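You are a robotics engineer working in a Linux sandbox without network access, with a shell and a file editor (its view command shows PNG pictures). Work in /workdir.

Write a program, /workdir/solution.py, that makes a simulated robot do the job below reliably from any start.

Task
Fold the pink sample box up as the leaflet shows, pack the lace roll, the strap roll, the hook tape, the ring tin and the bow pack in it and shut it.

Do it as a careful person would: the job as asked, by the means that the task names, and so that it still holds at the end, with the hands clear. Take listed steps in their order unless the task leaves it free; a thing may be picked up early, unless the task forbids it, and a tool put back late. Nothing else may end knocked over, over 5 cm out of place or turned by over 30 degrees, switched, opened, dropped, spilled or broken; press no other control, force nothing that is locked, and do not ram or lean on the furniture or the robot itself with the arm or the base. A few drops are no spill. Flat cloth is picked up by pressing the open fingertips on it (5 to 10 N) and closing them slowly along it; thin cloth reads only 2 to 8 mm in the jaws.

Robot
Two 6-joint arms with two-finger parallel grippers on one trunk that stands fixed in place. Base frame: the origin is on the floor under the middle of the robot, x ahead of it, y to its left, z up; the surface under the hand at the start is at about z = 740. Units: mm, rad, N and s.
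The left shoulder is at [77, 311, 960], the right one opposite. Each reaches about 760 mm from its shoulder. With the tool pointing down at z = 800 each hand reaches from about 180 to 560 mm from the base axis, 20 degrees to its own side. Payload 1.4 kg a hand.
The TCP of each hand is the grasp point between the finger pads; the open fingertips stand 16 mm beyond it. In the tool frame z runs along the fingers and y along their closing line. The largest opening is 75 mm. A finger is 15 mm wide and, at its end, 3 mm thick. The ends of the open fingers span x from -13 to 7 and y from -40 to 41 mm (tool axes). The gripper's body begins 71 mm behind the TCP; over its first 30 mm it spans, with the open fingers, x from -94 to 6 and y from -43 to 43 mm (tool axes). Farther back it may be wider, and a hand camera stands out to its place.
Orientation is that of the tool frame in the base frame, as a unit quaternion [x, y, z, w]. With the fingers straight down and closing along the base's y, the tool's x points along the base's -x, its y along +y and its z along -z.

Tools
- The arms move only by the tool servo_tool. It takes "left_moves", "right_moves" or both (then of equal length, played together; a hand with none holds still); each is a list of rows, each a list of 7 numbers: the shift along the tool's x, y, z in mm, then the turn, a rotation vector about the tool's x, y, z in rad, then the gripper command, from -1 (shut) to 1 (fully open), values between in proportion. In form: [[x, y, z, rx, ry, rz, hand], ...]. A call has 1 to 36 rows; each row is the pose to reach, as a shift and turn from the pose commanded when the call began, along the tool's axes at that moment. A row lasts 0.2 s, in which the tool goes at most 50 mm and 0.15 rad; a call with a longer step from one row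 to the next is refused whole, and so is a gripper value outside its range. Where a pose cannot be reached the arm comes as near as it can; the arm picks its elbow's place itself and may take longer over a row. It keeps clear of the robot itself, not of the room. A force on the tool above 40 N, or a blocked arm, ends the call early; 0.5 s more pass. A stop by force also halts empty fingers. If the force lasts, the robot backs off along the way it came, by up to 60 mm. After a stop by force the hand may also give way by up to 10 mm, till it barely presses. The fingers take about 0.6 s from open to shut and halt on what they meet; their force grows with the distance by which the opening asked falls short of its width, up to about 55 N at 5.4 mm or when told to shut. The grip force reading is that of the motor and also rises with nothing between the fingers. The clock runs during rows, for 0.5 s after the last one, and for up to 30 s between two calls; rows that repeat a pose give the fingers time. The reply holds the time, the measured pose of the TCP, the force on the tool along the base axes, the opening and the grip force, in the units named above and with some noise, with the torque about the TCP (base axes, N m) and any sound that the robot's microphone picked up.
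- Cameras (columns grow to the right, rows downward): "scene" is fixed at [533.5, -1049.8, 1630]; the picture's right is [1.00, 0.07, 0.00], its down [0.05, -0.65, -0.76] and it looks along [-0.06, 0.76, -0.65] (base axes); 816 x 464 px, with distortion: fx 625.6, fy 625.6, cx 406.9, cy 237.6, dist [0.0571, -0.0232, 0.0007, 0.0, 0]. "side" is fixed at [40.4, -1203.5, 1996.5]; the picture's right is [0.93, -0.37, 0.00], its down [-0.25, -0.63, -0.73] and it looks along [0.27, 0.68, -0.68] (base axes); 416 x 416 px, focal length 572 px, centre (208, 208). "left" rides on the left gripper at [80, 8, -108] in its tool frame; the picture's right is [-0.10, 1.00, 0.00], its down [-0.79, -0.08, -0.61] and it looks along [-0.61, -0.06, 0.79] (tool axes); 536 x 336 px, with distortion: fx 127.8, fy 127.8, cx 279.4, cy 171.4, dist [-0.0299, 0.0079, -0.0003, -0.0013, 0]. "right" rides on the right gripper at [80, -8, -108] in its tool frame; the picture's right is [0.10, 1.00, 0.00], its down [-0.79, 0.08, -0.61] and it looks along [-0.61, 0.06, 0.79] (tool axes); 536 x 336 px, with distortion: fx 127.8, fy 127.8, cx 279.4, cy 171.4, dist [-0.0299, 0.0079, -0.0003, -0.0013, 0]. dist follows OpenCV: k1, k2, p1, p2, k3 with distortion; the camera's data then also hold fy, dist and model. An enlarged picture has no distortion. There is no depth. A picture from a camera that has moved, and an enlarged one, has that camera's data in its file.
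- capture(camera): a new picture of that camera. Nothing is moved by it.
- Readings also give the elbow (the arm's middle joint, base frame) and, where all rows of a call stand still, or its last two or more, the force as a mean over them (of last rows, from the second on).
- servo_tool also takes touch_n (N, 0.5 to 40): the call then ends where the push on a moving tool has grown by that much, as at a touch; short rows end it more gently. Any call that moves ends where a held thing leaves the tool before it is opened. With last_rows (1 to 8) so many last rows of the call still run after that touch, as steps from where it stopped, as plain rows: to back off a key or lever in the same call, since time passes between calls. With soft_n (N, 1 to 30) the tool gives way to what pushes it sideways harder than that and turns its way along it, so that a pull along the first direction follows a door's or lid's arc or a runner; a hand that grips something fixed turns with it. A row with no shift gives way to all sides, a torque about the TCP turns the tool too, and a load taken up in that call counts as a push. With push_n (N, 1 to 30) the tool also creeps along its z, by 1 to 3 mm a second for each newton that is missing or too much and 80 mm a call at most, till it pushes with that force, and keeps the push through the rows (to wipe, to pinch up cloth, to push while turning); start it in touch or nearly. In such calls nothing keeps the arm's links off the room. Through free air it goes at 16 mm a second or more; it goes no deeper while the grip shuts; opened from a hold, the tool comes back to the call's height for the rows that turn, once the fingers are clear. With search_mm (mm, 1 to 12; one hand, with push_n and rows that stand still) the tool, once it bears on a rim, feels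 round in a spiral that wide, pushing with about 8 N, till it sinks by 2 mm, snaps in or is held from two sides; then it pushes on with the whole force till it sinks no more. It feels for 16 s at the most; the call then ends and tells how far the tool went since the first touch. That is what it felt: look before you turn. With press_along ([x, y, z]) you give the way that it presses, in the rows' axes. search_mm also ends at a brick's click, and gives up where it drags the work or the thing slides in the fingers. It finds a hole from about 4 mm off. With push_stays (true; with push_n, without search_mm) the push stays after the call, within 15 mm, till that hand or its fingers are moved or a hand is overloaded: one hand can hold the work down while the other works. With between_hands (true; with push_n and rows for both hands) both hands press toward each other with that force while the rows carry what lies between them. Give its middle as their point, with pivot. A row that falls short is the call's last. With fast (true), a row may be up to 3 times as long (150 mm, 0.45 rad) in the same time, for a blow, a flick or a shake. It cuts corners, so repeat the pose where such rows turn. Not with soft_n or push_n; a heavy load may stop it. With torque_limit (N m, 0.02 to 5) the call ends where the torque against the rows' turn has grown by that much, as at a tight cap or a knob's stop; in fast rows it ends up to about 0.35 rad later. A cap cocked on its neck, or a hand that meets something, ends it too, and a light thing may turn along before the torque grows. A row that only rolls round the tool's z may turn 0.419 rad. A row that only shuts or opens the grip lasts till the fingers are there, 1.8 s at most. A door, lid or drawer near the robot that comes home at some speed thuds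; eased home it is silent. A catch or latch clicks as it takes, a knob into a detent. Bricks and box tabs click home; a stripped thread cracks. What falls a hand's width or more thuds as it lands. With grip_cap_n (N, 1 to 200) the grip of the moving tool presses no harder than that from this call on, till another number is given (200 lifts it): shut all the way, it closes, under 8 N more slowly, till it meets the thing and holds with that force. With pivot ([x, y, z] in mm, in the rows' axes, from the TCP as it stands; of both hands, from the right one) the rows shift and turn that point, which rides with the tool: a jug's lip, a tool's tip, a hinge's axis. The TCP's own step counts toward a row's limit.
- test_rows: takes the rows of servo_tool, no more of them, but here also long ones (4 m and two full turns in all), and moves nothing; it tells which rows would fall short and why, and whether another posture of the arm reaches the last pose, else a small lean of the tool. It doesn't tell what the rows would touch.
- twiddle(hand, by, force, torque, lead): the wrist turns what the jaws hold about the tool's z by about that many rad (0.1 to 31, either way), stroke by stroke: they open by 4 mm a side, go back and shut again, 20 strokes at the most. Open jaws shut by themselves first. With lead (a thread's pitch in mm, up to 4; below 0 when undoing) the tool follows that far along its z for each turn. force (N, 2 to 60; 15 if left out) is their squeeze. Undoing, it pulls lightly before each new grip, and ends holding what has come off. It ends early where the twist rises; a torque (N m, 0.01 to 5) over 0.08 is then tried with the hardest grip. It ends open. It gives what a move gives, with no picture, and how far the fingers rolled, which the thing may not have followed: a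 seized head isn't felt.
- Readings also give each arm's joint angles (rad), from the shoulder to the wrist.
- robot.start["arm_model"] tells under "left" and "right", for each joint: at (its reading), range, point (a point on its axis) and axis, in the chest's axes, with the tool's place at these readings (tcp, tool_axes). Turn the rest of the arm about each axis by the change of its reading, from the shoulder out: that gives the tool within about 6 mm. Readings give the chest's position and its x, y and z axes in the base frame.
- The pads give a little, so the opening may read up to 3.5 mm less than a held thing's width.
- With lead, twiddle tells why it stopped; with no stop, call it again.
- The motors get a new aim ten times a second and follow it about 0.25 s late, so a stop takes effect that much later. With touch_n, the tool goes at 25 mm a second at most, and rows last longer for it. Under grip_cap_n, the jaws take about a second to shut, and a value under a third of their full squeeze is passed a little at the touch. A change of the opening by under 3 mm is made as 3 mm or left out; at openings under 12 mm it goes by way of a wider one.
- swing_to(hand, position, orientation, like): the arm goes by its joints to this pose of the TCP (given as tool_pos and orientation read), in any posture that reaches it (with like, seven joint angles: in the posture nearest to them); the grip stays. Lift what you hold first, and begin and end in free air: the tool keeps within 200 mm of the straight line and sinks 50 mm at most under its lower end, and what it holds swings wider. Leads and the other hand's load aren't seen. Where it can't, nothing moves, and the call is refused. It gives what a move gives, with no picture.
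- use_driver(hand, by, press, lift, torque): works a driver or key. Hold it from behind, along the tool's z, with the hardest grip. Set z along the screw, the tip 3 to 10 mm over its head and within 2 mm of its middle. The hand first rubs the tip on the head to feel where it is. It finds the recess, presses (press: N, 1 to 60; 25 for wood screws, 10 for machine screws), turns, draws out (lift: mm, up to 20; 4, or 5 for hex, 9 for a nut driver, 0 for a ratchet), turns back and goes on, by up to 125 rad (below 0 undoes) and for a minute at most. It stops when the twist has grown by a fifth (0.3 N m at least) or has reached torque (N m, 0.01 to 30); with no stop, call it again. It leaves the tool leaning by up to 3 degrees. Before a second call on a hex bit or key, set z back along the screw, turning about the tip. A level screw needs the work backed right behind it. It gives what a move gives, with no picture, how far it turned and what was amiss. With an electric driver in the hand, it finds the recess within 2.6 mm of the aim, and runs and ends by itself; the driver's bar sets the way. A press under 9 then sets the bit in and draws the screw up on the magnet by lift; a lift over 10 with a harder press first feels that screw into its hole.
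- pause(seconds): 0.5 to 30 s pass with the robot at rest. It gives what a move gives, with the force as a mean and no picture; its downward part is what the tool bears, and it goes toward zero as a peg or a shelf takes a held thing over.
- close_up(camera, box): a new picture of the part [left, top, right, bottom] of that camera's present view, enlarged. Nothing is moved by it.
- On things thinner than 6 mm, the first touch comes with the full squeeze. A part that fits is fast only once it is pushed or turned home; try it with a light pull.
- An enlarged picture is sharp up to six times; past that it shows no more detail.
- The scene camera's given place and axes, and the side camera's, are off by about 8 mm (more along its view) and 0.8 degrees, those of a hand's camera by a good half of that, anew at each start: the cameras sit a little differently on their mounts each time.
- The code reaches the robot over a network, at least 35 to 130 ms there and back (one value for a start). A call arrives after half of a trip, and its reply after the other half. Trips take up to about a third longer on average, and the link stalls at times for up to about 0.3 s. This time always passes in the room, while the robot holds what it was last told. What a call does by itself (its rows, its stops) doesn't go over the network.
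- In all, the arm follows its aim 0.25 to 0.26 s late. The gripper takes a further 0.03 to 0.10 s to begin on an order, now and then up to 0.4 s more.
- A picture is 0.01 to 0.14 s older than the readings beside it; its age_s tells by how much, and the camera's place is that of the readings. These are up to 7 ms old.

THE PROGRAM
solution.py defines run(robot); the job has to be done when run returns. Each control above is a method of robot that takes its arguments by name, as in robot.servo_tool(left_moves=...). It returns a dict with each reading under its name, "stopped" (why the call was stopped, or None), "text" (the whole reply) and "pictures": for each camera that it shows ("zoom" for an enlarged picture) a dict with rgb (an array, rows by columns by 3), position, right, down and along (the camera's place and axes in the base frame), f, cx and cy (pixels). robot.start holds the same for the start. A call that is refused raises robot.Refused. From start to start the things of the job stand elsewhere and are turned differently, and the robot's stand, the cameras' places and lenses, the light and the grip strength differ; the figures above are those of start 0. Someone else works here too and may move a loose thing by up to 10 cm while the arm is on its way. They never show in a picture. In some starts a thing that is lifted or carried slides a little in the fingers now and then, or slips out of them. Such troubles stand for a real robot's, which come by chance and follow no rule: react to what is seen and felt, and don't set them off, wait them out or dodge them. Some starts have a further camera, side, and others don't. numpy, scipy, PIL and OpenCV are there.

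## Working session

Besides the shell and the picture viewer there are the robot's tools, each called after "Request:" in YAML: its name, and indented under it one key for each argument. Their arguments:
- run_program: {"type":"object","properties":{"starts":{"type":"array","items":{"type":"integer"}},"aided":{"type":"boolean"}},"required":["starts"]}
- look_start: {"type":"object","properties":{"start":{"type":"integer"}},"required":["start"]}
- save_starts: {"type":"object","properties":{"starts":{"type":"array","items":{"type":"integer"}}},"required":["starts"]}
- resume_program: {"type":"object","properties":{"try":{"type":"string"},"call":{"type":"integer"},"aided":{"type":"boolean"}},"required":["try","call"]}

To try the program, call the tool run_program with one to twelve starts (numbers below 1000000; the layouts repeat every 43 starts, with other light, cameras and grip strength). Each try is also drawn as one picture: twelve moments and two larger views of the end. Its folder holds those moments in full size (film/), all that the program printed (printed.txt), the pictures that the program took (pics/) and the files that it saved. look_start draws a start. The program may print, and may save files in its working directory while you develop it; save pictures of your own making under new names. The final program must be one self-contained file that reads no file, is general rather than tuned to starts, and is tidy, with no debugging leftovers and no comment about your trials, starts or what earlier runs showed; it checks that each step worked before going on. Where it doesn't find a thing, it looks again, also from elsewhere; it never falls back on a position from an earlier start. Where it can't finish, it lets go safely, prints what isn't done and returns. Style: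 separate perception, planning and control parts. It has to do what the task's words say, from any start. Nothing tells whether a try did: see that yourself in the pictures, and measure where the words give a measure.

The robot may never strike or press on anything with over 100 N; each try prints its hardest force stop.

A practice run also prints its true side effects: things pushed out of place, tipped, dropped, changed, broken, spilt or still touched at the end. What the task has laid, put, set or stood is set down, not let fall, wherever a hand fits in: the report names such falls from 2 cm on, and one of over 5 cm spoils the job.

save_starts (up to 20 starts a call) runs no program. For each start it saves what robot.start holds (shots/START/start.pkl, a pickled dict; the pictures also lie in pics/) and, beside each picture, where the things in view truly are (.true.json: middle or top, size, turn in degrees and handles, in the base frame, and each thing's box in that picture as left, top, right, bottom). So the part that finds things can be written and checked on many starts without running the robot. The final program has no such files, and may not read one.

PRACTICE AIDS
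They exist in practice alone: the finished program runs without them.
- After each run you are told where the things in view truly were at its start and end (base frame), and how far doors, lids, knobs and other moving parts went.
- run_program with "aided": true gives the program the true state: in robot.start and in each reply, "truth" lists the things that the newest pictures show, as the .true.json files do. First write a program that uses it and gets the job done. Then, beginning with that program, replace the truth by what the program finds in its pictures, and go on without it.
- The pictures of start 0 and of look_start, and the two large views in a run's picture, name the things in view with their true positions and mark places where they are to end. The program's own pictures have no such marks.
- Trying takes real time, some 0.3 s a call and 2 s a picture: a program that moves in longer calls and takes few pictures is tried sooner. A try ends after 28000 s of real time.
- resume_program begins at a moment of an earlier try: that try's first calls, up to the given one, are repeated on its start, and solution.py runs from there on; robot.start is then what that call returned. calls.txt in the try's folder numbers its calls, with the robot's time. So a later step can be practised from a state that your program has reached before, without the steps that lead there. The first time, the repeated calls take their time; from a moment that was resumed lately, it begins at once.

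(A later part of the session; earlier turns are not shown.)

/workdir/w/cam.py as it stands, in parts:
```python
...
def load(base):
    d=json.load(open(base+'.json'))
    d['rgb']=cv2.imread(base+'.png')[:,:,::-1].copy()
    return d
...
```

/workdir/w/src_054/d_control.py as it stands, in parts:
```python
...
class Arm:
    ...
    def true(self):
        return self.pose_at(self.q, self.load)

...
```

```bash
cd /workdir; cat w/fit0.py; cat w/o3.py; cat w/mock.py; cat w/maps.py; cat w/v.py
```

```text
from scipy.optimize import least_squares
from scipy.ndimage import map_coordinates, gaussian_filter
HALF=np.array([(0,-176.4),(38,-176.4),(39.5,-179.3),(72,-179.3),(73,-176.4),(96.2,-176.4),(99.2,-133.3),(99.2,-126.8),(103.3,-126.8),(103.3,-84),(104.3,-84),(104.3,-137),(134,-137),(144,-118),(144,-78.5),(146.7,-78.5),(146.7,78.5),(144,78.5),(144,111),(134,130),(104.3,130),(104.3,82),(102.5,82),(102.5,126.7),(98.3,126.7),(98.3,133),(111,139),(120,149),(127,160),(134,173.5),(134,258.7),(98.3,273),(98.3,279.6),(93,279.6),(82,316.2),(0,316.2)])
SLOT=np.array([(38,-77.6),(38,-73),(74.3,-73),(74.3,-77.6)])
SKIP=[8,9,10,20,21,22]
def samples(half=HALF,slot=SLOT,step=4):
    P=[];N=[];I=[]
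    segs=[(half[i],half[i+1],i,i+1) for i in range(len(half)-1) if i not in SKIP]+[(slot[i],slot[(i+1)%4],len(half)+i,len(half)+(i+1)%4) for i in range(4)]
    for a,b,i,j in segs:
        L=np.linalg.norm(b-a)
        if L<4: continue
        n=max(1,int(L/step)); t=(np.arange(n)+0.5)/n; d=(b-a)/L
        for sg in (1,-1):
            for tt in t:
                P.append((a+tt*(b-a))*[sg,1]); N.append(np.array([d[1],-d[0]])*[sg,1]); I.append((i,j,tt,sg))
    return np.array(P),np.array(N),np.array(I)
def campose(c): return pose(Rot.from_matrix(np.stack([c['right'],c['down'],c['along']],1)).as_matrix(),c['position'])
def pin(c,Pc):
    z=np.maximum(Pc[...,2],1)
    return np.stack([c['f']*Pc[...,0]/z+c['cx'],c['f']*Pc[...,1]/z+c['cy']],-1)
def redness(c):
    im=c['rgb'].astype(np.float32); return cv2.GaussianBlur(im[...,0]-im[...,1],(0,0),0.7)
def se3(x): return pose(rotv(x[:3]),x[3:6])
def handmask(c,width,side):
    # gripper silhouette from the nominal camera mount
    sg=1 if side=='left' else -1
    C=pose(Rot.from_matrix(np.array([[-0.1*sg,1,0],[-0.79,-0.08*sg,-0.61],[-0.61,-0.06*sg,0.79]]).T).as_matrix(),[80,8*sg,-108])
    m=np.zeros(c['rgb'].shape[:2],np.uint8); w=width/2
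    parts=[[(x,s*(w+y),z) for x,y,z in [(8,-1,17),(8,4,17),(-8,-1,17),(-8,4,17),(8,-1,-70),(8,23,-62),(-90,-1,-70),(-90,12,-70),(-50,16,-45)]] for s in (1,-1)]
    parts.append([(x,y,z) for x in (8,-94) for y in (-46,46) for z in (-68,-100)])
    for p in parts:
        cv2.fillConvexPoly(m,cv2.convexHull(np.int32(pin(c,app(inv(C),p)))),1)
    k=int(c['f']*0.05)*2+1
    return cv2.dilate(m,np.ones((k,k),np.uint8))>0
def fitflat(c,T,mask=None,ranges=(0.12,0.08,0.04,0.02,0.012,0.012),S=None,ztop=1.4):
    """T: box -> camera"""
    P,N,I=S or samples(); P=np.c_[P,np.full(len(P),ztop)]; N=np.c_[N,np.zeros(len(P))]
    red=redness(c); H,W=red.shape
    for rg in ranges:
        Pc=app(T,P); u=pin(c,Pc); un=pin(c,app(T,P+N*0.5))-u; ut=pin(c,app(T,P+np.cross(N,[0,0,1])*0.5))-u
        n=np.c_[ut[:,1],-ut[:,0]]; n/=np.linalg.norm(n,axis=1)[:,None]+1e-9; n*=np.sign((n*un).sum(1))[:,None]
        m=max(4,int(rg*c['f'])); s=np.arange(-m-2,m+3)
        X=u[:,None]+n[:,None]*s[None,:,None]
        V=map_coordinates(red,[X[...,1],X[...,0]],order=1,cval=np.nan)
        if mask is not None: V[map_coordinates(mask.astype(np.uint8),[X[...,1],X[...,0]],order=0)>0]=np.nan
        G=np.nan_to_num(V[:,:-2]-V[:,2:]); sc=G*(1-0.5*(s[1:-1]/m)**2)
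        k=sc[:,1:-1].argmax(1)+1; i=np.arange(len(P)); a,b,d=G[i,k-1],G[i,k],G[i,k+1]
        off=s[1:-1][k]+np.clip(0.5*(a-d)/np.minimum(a-2*b+d,-1e-3),-1,1)
        ok=(b>8)&(Pc[:,2]>30)&np.isfinite(V[i,k+1])&(a>0)&(d>0)
        tgt=u+n*off[:,None]; T0=T
        f=lambda x: np.r_[((pin(c,app(se3(x)@T0,P[ok]))-tgt[ok])*n[ok]).sum(1),x[:3]*10,x[3:]*0.1]
        x=least_squares(f,np.zeros(6),loss='cauchy',f_scale=max(0.6,m/6),x_scale=[1,1,1,200,200,200]).x
        T=se3(x)@T0
    r=f(x)[:-6]
    return T,dict(r=r,ok=ok,tgt=tgt,n=n,good=int((abs(r)<1.0).sum()))
import sys; sys.path.insert(0,'w')
from base import *
exec(open('w/fit0.py').read())
D=pickle.load(open('w/cal0.pkl','rb')); B=D['B'].copy(); B[2,3]=741.4
# refine outline by alternating
V=np.r_[HALF,SLOT]; nh=len(HALF)
for it in range(6):
    S=samples(V[:nh],V[nh:],3); P,N,I=S
    A=[];b=[]
    for d in D['data']:
        c=d['c']; T,info=fitflat(c,d['Tcb'],handmask(c,d['w'],d['side']),(0.012,0.012),S); d['Tcb']=T; d['info']=info
        P3=np.c_[P,np.full(len(P),1.4)]; u=pin(c,app(T,P3)); ok=info['ok']
        gx=((pin(c,app(T,P3+[1,0,0]))-u)*info['n']).sum(1); gy=((pin(c,app(T,P3+[0,1,0]))-u)*info['n']).sum(1)
        for k,r in zip(np.where(ok)[0],info['r']):
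            w=1/np.sqrt(1+(r/0.4)**2); row=np.zeros((len(V),2)); i,j,t,sg=I[k]
            row[int(i)]+=(1-t)*np.array([gx[k]*sg,gy[k]]); row[int(j)]+=t*np.array([gx[k]*sg,gy[k]])
            A.append(row.ravel()*w); b.append(-r*w)
    A=np.array(A); b=np.array(b)
    x=np.linalg.solve(A.T@A+np.eye(A.shape[1])*2,A.T@b).reshape(-1,2); x[[0,nh-1],0]=0
    V=V+x; print(it,np.std(b))
print(np.round(V,1).tolist())
for side in ('right','left'):
    kin=Kin(D['start'],side); ds=[d for d in D['data'] if d['side']==side]
    HE=inv(ds[0]['T'])@campose(ds[0]['c']); print(HE)
    def tau(q):
        T,p,a=kin.chain(q); 
        ms=[(1.5,(p[1]+p[2])/2,1),(1.0,(p[2]+p[3])/2,2),(0.45,p[3],3),(0.4,p[4],4),(0.7,app(T,[-44,0,-100]),5)]
        return np.array([sum(np.dot(a[j],np.cross(c-p[j],[0,0,-9.81*m])) for m,c,l in ms if l>=j) for j in range(6)])/1000
    TA=[tau(d['q']) for d in ds]
    for mode in range(4):
        def f(x):
            r=[]
            for d,t in zip(ds,TA):
                dq=x[:6]+(mode>=1)*x[18:24]*t+(mode>=2)*x[24:30]*np.tanh(t/0.1)+(mode>=3)*x[30:36]*(d['q']-kin.at)
                Tt=se3(x[12:18])@kin.fk(d['q']+dq)
                Tm=B@inv(d['Tcb'])@inv(HE@se3(x[6:12]))
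                r.append(np.r_[Tm[:3,3]-Tt[:3,3],150*logr(Tm[:3,:3]@Tt[:3,:3].T)])
            return np.r_[np.ravel(r),x[:6]/0.05,x[6:9]/0.01,x[9:12]/4,x[12:15]/0.005,x[15:18]/2,x[18:]/0.05]
        s=least_squares(f,np.zeros(36),loss='soft_l1'); r=f(s.x)[:180].reshape(-1,6); x=s.x
        print(side,mode,'rms',np.sqrt((r**2).mean(0)),'med',np.median(abs(r),0))
        print('  dq',np.degrees(x[:6]),'he',np.degrees(x[6:9]),x[9:12],'base',np.degrees(x[12:15]),x[15:18]); print('  c',np.degrees(x[18:24]),'bl',np.degrees(x[24:30]),'gain',x[30:]*100)
import sys,pickle,json,runpy,numpy as np,glob,time
from scipy.spatial.transform import Rotation as Rot
class Mock:
    class Refused(Exception): pass
    def __init__(s,n,ns,edit=None):
        s.start=pickle.load(open('/workdir/shots/%d/start.pkl'%n,'rb')); s.ns=ns
        th={}
        for f in glob.glob('/workdir/shots/%d/pics/*.true.json'%n):
            for t in json.load(open(f))['things']: th[t['name']]=t
        for k,v in (edit or {}).items():
            if k=='box': th['pink sample box'].update(centre=[v[0],v[1],741],yaw=v[2])
            else:
                for p in ns['PANELS']:
                    if ns['short'](p)==k: th['pink sample box '+p]=dict(name='pink sample box '+p,now=v)
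        s.start['truth']=list(th.values()); s.r={k:v for k,v in s.start.items() if k not in('pictures','arm_model')}; s.c=0
    def servo_tool(s,**k):
        for side in ('left','right'):
            rows=k.get(side+'_moves')
            if not rows: continue
            assert len(rows)<=36; a=np.array([[0]*7]+rows); assert abs(a[:,6]).max()<=1
            assert np.linalg.norm(np.diff(a[:,:3],axis=0),axis=1).max()<=50,'step'
            assert (Rot.from_rotvec(a[:-1,3:6]).inv()*Rot.from_rotvec(a[1:,3:6])).magnitude().max()<=0.15,'turn'
            R=Rot.from_quat(s.r[side+'_orientation']); r=rows[-1]
            s.r[side+'_tool_pos']=list(np.array(s.r[side+'_tool_pos'])+R.apply(r[:3])); R=R*Rot.from_rotvec(r[3:6]); s.r[side+'_orientation']=list(R.as_quat())
            if 'grip_cap_n' in k: s.c+=1
            s.r[side+'_width']=(r[6]+1)*37.5 if r[6]>-1 or 'grip_cap_n' not in k else 62
        return dict(s.r,stopped=None,text='time_s')
    def test_rows(s,**k): return dict(text='time_s',stopped=None)
    def pause(s,**k): return dict(s.r,stopped=None,text='time_s')
    def close_up(s,camera,box): return dict(pictures={'zoom':s.start['pictures'][camera]},text='',stopped=None,truth=s.r['truth'])
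    def capture(s,camera): return dict(pictures={camera:s.start['pictures'][camera]},text='',stopped=None)
if __name__=='__main__':
    ns=runpy.run_path('/workdir/solution.py'); t=time.time()
    ns['run'](Mock(int(sys.argv[1]),ns,eval('dict(%s)'%(sys.argv[2] if len(sys.argv)>2 else ''))));print('cpu',time.time()-t)
import sys,runpy,pickle,numpy as np,io,contextlib,time
sys.path.insert(0,'/workdir/w')
from mock import Mock
ns=runpy.run_path('/workdir/solution.py'); globals().update({k:v for k,v in ns.items() if not k.startswith('__')})
m=Mock(0,ns); rig=TruthRig(m)
for a in rig.arms: a.mount=np.eye(4); a.offsets=np.zeros(6); a.flex=LINK_FLEX.copy()
eyes=TruthEyes(rig); job=Job(rig,eyes); job.room.items={}; job.room.foot=900
def cost(op,x,y,yaw,folds):
    eyes.carton=Carton(pose(rot(Z*yaw*DEG),[x,y,740]),folds)
    with contextlib.redirect_stdout(io.StringIO()):
        try: return op()
        except Trouble: return 99
def st(name): return lambda: job.planner.best(Straddle.options(rig.arms,name),job.carton)[1]
W={'right side':82,'left side':82}; E={**W,**{s+' '+f+' ear':80 for s in('left','right') for f in('front','back')}}
F={**E,'right side':89,'left side':89,'left front ear':90,'right front ear':90,'front wall':90,'wall top':85,'inner wall':95}
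ops={'rs':(st('right side'),{}),'ls':(st('left side'),{}),'rw':(st('right lid wing'),F),'lw':(st('left lid wing'),F),'flap':(st('lid flap'),{**F,'right lid wing':80,'left lid wing':80})}
if __name__=='__main__':
  for k in sys.argv[1:]:
    op,f=ops[k]; print(k)
    for yaw in (155,180,205):
        for y in (-20,60,140): print(yaw,'%4d'%y,' '.join('%5.1f'%min(99,cost(op,x,y,yaw,f)) for x in (340,380,420,460,500)))
import sys,glob,os; sys.path.insert(0,'/workdir/w')
from mont import *
# v.py run cols scale indices(python slice list)
r=sys.argv[1]; runs=sorted(glob.glob('/workdir/runs/*'))
d=runs[int(r)] if r.startswith('-') else glob.glob('/workdir/runs/%03d_*'%int(r))[0]
pat=os.environ.get('P','pics/*.png')
fs=[f for f in sorted(glob.glob(d+'/'+pat)) if not os.path.basename(f).startswith('000_') or 'P' in os.environ]
sel=[]
for a in sys.argv[4:] or [':']:
    sel+=eval('fs[%s]'%a) if ':' in a else [fs[int(a)]]
g=float(os.environ.get('G',1.3)); sc=float(sys.argv[3])
ims=[np.clip(cv2.imread(f)*g,0,255).astype(np.uint8) for f in sel]
mont(ims,int(sys.argv[2]),'/workdir/w/m.png',sc,[os.path.basename(f)[:-4] for f in sel]); print(d,len(fs))
```

```bash
cd /workdir; cat > w/ov.py <<'P'
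import pickle,json,glob,sys,cv2,numpy as np
def project(c, P):
    P = np.asarray(P, float); sh = P.shape[:-1]; P = P.reshape(-1, 3) - np.array(c['position'])
    z = P @ np.array(c['along']); x = P @ np.array(c['right']) / z; y = P @ np.array(c['down']) / z
    r2 = x * x + y * y
    if c.get('dist') is not None:
        k1, k2, p1, p2, k3 = c['dist']; g = 1 + k1 * r2 + k2 * r2 ** 2 + k3 * r2 ** 3
        x, y = x * g + 2 * p1 * x * y + p2 * (r2 + 2 * x * x), y * g + p1 * (r2 + 2 * y * y) + 2 * p2 * x * y
    u=np.stack([c['f'] * x + c['cx'], c.get('fy', c['f']) * y + c['cy']], -1); u[(z<1)|(r2>9)]=-10
    return u.reshape(sh + (2,))
def things(s):
    T={}
    for f in glob.glob(f'/workdir/shots/{s}/pics/*.true.json'):
        for t in json.load(open(f))['things']: T[t['name']]=t
    return T
if __name__=='__main__':
    ims=[]
    for s in map(int,sys.argv[1:]):
        st=pickle.load(open(f'shots/{s}/start.pkl','rb')); c=st['pictures']['scene']; T=things(s)
        sc=4.5
        xs=np.arange(1100,100,-sc); ys=np.arange(850,-850,-sc)
        G=np.stack(np.broadcast_arrays(xs[:,None],ys[None,:],740.),-1)
        u=project(c,G).astype(np.float32); im=cv2.remap(c['rgb'],u[...,0],u[...,1],cv2.INTER_LINEAR)
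        im=np.clip(im*1.2,0,255).astype(np.uint8)
        for x in (300,500,700,900): cv2.line(im,(0,int((1100-x)/sc)),(8,int((1100-x)/sc)),(255,255,0)); 
        cv2.putText(im,str(s),(10,15),0,0.5,(255,255,0),1)
        if 'moulded cup' in T: print(s,T['moulded cup'])
        ims.append(im)
    while len(ims)%4: ims.append(ims[0]*0)
    cv2.imwrite('w/m.png',np.vstack([np.hstack(ims[i:i+4]) for i in range(0,len(ims),4)])[...,::-1])
P
python3 w/ov.py $(seq 0 19); python3 - <<'P'
import sys; sys.path.insert(0,'/workdir/w')
from ov import *
for s in range(20):
    T=things(s); b=T['pink sample box']
    print(s,[int(v) for v in b['centre']],int(b['yaw']),' '.join('%s(%d,%d)'%(k[:4],*T[k]['centre'][:2]) for k in ('lace roll','strap roll','hook tape','ring tin','bow pack','moulded cup') if k in T), int(T['bow pack']['yaw']))
print(T['bow pack'],T['lace roll'],T['pink sample box'])
P
```

```text
4 {'name': 'moulded cup', 'centre': [592.0, 846.0, 1000.0], 'size': [121.0, 112.0, 40.0], 'yaw': 180.0, 'tilt': 0, 'foot_top_z': [980.0, 1020.0], 'box': [401, 272, 449, 311]}
6 {'name': 'moulded cup', 'centre': [592.0, 746.0, 1000.0], 'size': [121.0, 112.0, 40.0], 'yaw': 180.0, 'tilt': 0, 'foot_top_z': [980.0, 1020.0], 'box': [400, 257, 439, 292]}
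16 {'name': 'moulded cup', 'centre': [592.0, 846.0, 1000.0], 'size': [121.0, 112.0, 40.0], 'yaw': 180.0, 'tilt': 0, 'foot_top_z': [980.0, 1020.0], 'box': [459, 272, 519, 327]}
0 [466, 69, 741] -167 lace(466,343) stra(613,293) hook(696,-281) ring(546,-323) bow (530,-407) -65
1 [431, 102, 741] 150 lace(308,447) stra(460,472) hook(541,-120) ring(566,-203) bow (356,-266) -119
2 [387, -8, 741] 43 lace(476,331) stra(269,362) hook(451,-411) ring(478,-262) bow (353,-288) -63
3 [459, 14, 741] -174 lace(405,261) stra(299,207) hook(243,-223) ring(316,-343) bow (476,-453) -45
4 [453, 146, 741] -178 lace(411,403) stra(511,431) hook(481,-229) ring(348,-229) bow (621,-213) moul(592,846) 161
5 [464, 96, 741] 163 lace(644,369) stra(501,389) hook(448,-458) ring(441,-293) bow (557,-252) -63
6 [425, 72, 741] 148 lace(534,398) stra(340,325) hook(609,-400) ring(384,-371) bow (516,-464) moul(592,746) 144
7 [431, 50, 741] -177 lace(440,459) stra(578,340) hook(344,-388) ring(652,-282) bow (290,-302) -105
8 [437, 170, 741] 17 lace(688,434) stra(524,506) hook(338,-212) ring(365,-137) bow (412,-317) -5
9 [405, -26, 741] -157 lace(533,262) stra(636,362) hook(326,-462) ring(567,-388) bow (338,-356) -26
10 [397, 146, 741] -166 lace(369,567) stra(462,459) hook(284,-179) ring(297,-259) bow (410,-240) 135
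11 [338, 135, 741] -157 lace(359,393) stra(222,348) hook(214,-195) ring(267,-364) bow (305,-243) 149
12 [427, 128, 741] -175 lace(335,485) stra(416,361) hook(372,-323) ring(302,-202) bow (538,-235) -171
13 [443, 67, 741] 146 lace(530,325) stra(476,478) hook(483,-189) ring(447,-298) bow (603,-146) -76
14 [489, 62, 741] 21 lace(586,453) stra(463,572) hook(352,-157) ring(493,-230) bow (620,-156) -136
15 [421, 40, 741] -163 lace(508,377) stra(418,334) hook(356,-398) ring(588,-338) bow (283,-284) 109
16 [442, 109, 741] -173 lace(413,350) stra(689,398) hook(462,-288) ring(564,-313) bow (320,-401) moul(592,846) -11
17 [408, 158, 741] 177 lace(629,360) stra(377,477) hook(545,-200) ring(629,-325) bow (449,-276) -6
18 [401, 8, 741] 171 lace(486,274) stra(411,455) hook(359,-376) ring(571,-268) bow (438,-396) 68
19 [508, 129, 741] 149 lace(399,373) stra(662,398) hook(527,-234) ring(364,-251) bow (646,-250) -60
{'name': 'bow pack', 'centre': [646.0, -250.0, 751.0], 'size': [60.0, 40.0, 22.0], 'yaw': -60.0, 'tilt': 0, 'foot_top_z': [740.0, 762.0], 'box': [162, 200, 183, 215]} {'name': 'lace roll', 'centre': [399.0, 373.0, 752.0], 'size': [54.0, 54.0, 24.0], 'yaw': -15.0, 'tilt': 0, 'foot_top_z': [740.0, 764.0], 'box': [337, 123, 363, 147]} {'name': 'pink sample box', 'centre': [508.0, 129.0, 741.0], 'size': [203.0, 163.0, 3.0], 'yaw': 149.0, 'tilt': 0, 'foot_top_z': [740.0, 743.0], 'box': [234, 133, 301, 200]}
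```

View /workdir/w/m.png

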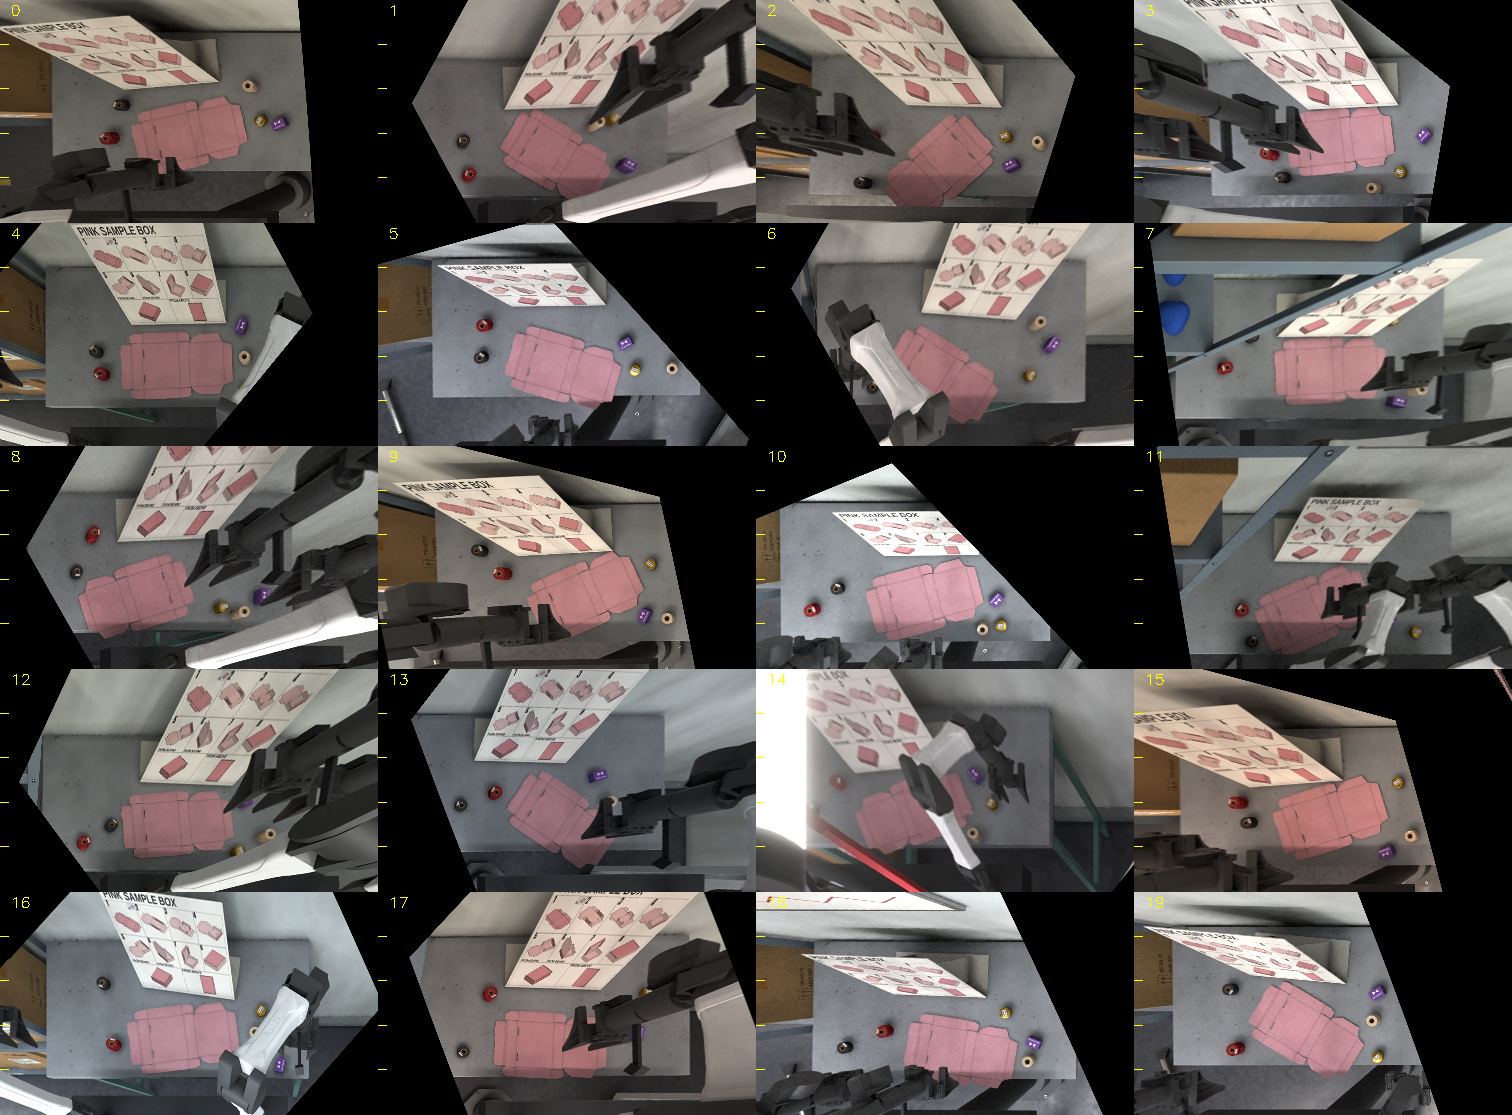

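```bash
cd /workdir; python3 - <<'P'
import pickle,numpy as np
for s in (0,1,2,7,11):
    st=pickle.load(open(f'shots/{s}/start.pkl','rb'))
    print(s,st['chest position'],st['left_tool_pos'],st['right_tool_pos'],list(st['pictures']),st['pictures']['left']['f'],st['pictures']['left']['cx'],st['pictures']['left']['cy'],st['pictures']['right']['f'],st['pictures']['right']['cx'],st['pictures']['right']['cy'])
print(st['arm_model']['left']['range'],st['arm_model']['right']['range'])
D=pickle.load(open('runs/007_start0/cal.pkl','rb'))
print(type(D), D.keys() if isinstance(D,dict) else len(D))
d=D['data'] if isinstance(D,dict) else D
print({k:(type(v).__name__) for k,v in d[0].items()}, {k:v for k,v in d[0]['c'].items() if k!='rgb'})
P
cat w/e6.py | head -60; ls runs | tail -3; du -sh runs; df -h /workdir | tail -1
```

```text
0 [0.0, 0.2, 959.9] [335.9, 513.6, 951.6] [336.4, -202.4, 951.4] ['scene', 'right', 'left', 'side'] 127.8 279.4 171.4 127.8 279.4 171.4
1 [0.1, -0.0, 960.0] [320.4, 231.5, 1023.2] [287.9, -428.4, 951.8] ['scene', 'right', 'left', 'side'] 127.8 279.4 171.4 127.8 279.4 171.4
2 [0.1, 0.0, 960.0] [315.6, 106.5, 952.8] [292.3, -160.0, 1020.3] ['scene', 'right', 'left', 'side'] 127.8 279.4 171.4 127.8 279.4 171.4
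7 [0.0, -0.1, 960.1] [296.3, 154.2, 998.3] [324.8, -525.8, 951.4] ['scene', 'right', 'left', 'side'] 127.8 279.4 171.4 127.8 279.4 171.4
11 [-0.0, 0.0, 960.0] [291.5, 162.7, 1016.3] [313.2, -115.8, 997.8] ['scene', 'right', 'left', 'side'] 127.8 279.4 171.4 127.8 279.4 171.4
[[-2.58309, 3.01942], [-1.53589, 2.05949], [0.0, 0.0], [0.03491, 3.05433], [-1.53589, 1.53589], [0.03491, 3.10669], [-2.05949, 2.05949]] [[-2.58309, 3.01942], [-1.53589, 2.05949], [0.0, 0.0], [0.03491, 3.05433], [-1.53589, 1.53589], [0.03491, 3.10669], [-2.05949, 2.05949]]
<class 'dict'> dict_keys(['data', 'B', 'start'])
{'side': 'str', 'T': 'ndarray', 'q': 'ndarray', 'cmd': 'ndarray', 'c': 'dict', 'F': 'ndarray', 'w': 'float'} {'position': array([ 470.2, -163.6,  939.2]), 'right': array([-0.9656, -0.2529,  0.0612]), 'down': array([-0.1966,  0.8632,  0.465 ]), 'along': array([-0.1704,  0.437 , -0.8832]), 'f': 195.8, 'cx': 265.5, 'cy': 206.6, 'age_s': 0.047}
def run(robot):
    g=Rig(robot); L,R=g.L,g.R; rng=np.random.default_rng(0); log=[]
    print(L.kin.range,R.kin.range)
    for i in range(70):
        P={}
        for A,s in ((L,1),(R,-1)):
            q0=A.kin.ik(A.cmd)[0]
            while True:
                if i%5==0:
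                    G=pose(rotv(rng.normal(0,0.3,3))@frame([0.2,0,-1],x=[-1,0,0]),[rng.uniform(330,520),s*rng.uniform(180,330),rng.uniform(850,900)])
                    q,m=A.kin.ik(G)
                else:
                    q=q0+rng.choice([-1,1],6)*rng.uniform(0.02,0.06,6); G=A.kin.fk(q); m=A.kin.ik(G)[1]
                if m>0.1 and G[2,3]>820 and G[0,3]<540 and s*G[1,3]>150: break
            P[A]=(q0,q,G)
        old=[(A.q.copy()) for A in (L,R)]
        n=1 if i%5==0 else 4
        g.move({A:[A.kin.fk(q0+(q-q0)*t) for t in np.linspace(0,1,n+1)[1:]] for A,(q0,q,G) in P.items()},hold=i%2*3)
        for A,o in zip((L,R),old): log.append((A.side,i,o,P[A][1],A.q.copy(),A.kin.ik(A.T)[0],A.F.copy(),A.M.copy(),A.kin.tau(A.q)))
    pickle.dump(log,open('fr.pkl','wb'))
052_start0
053_start0
054_start0
637M	runs
/dev/vda        252G  2.2G   80G   3% /
```

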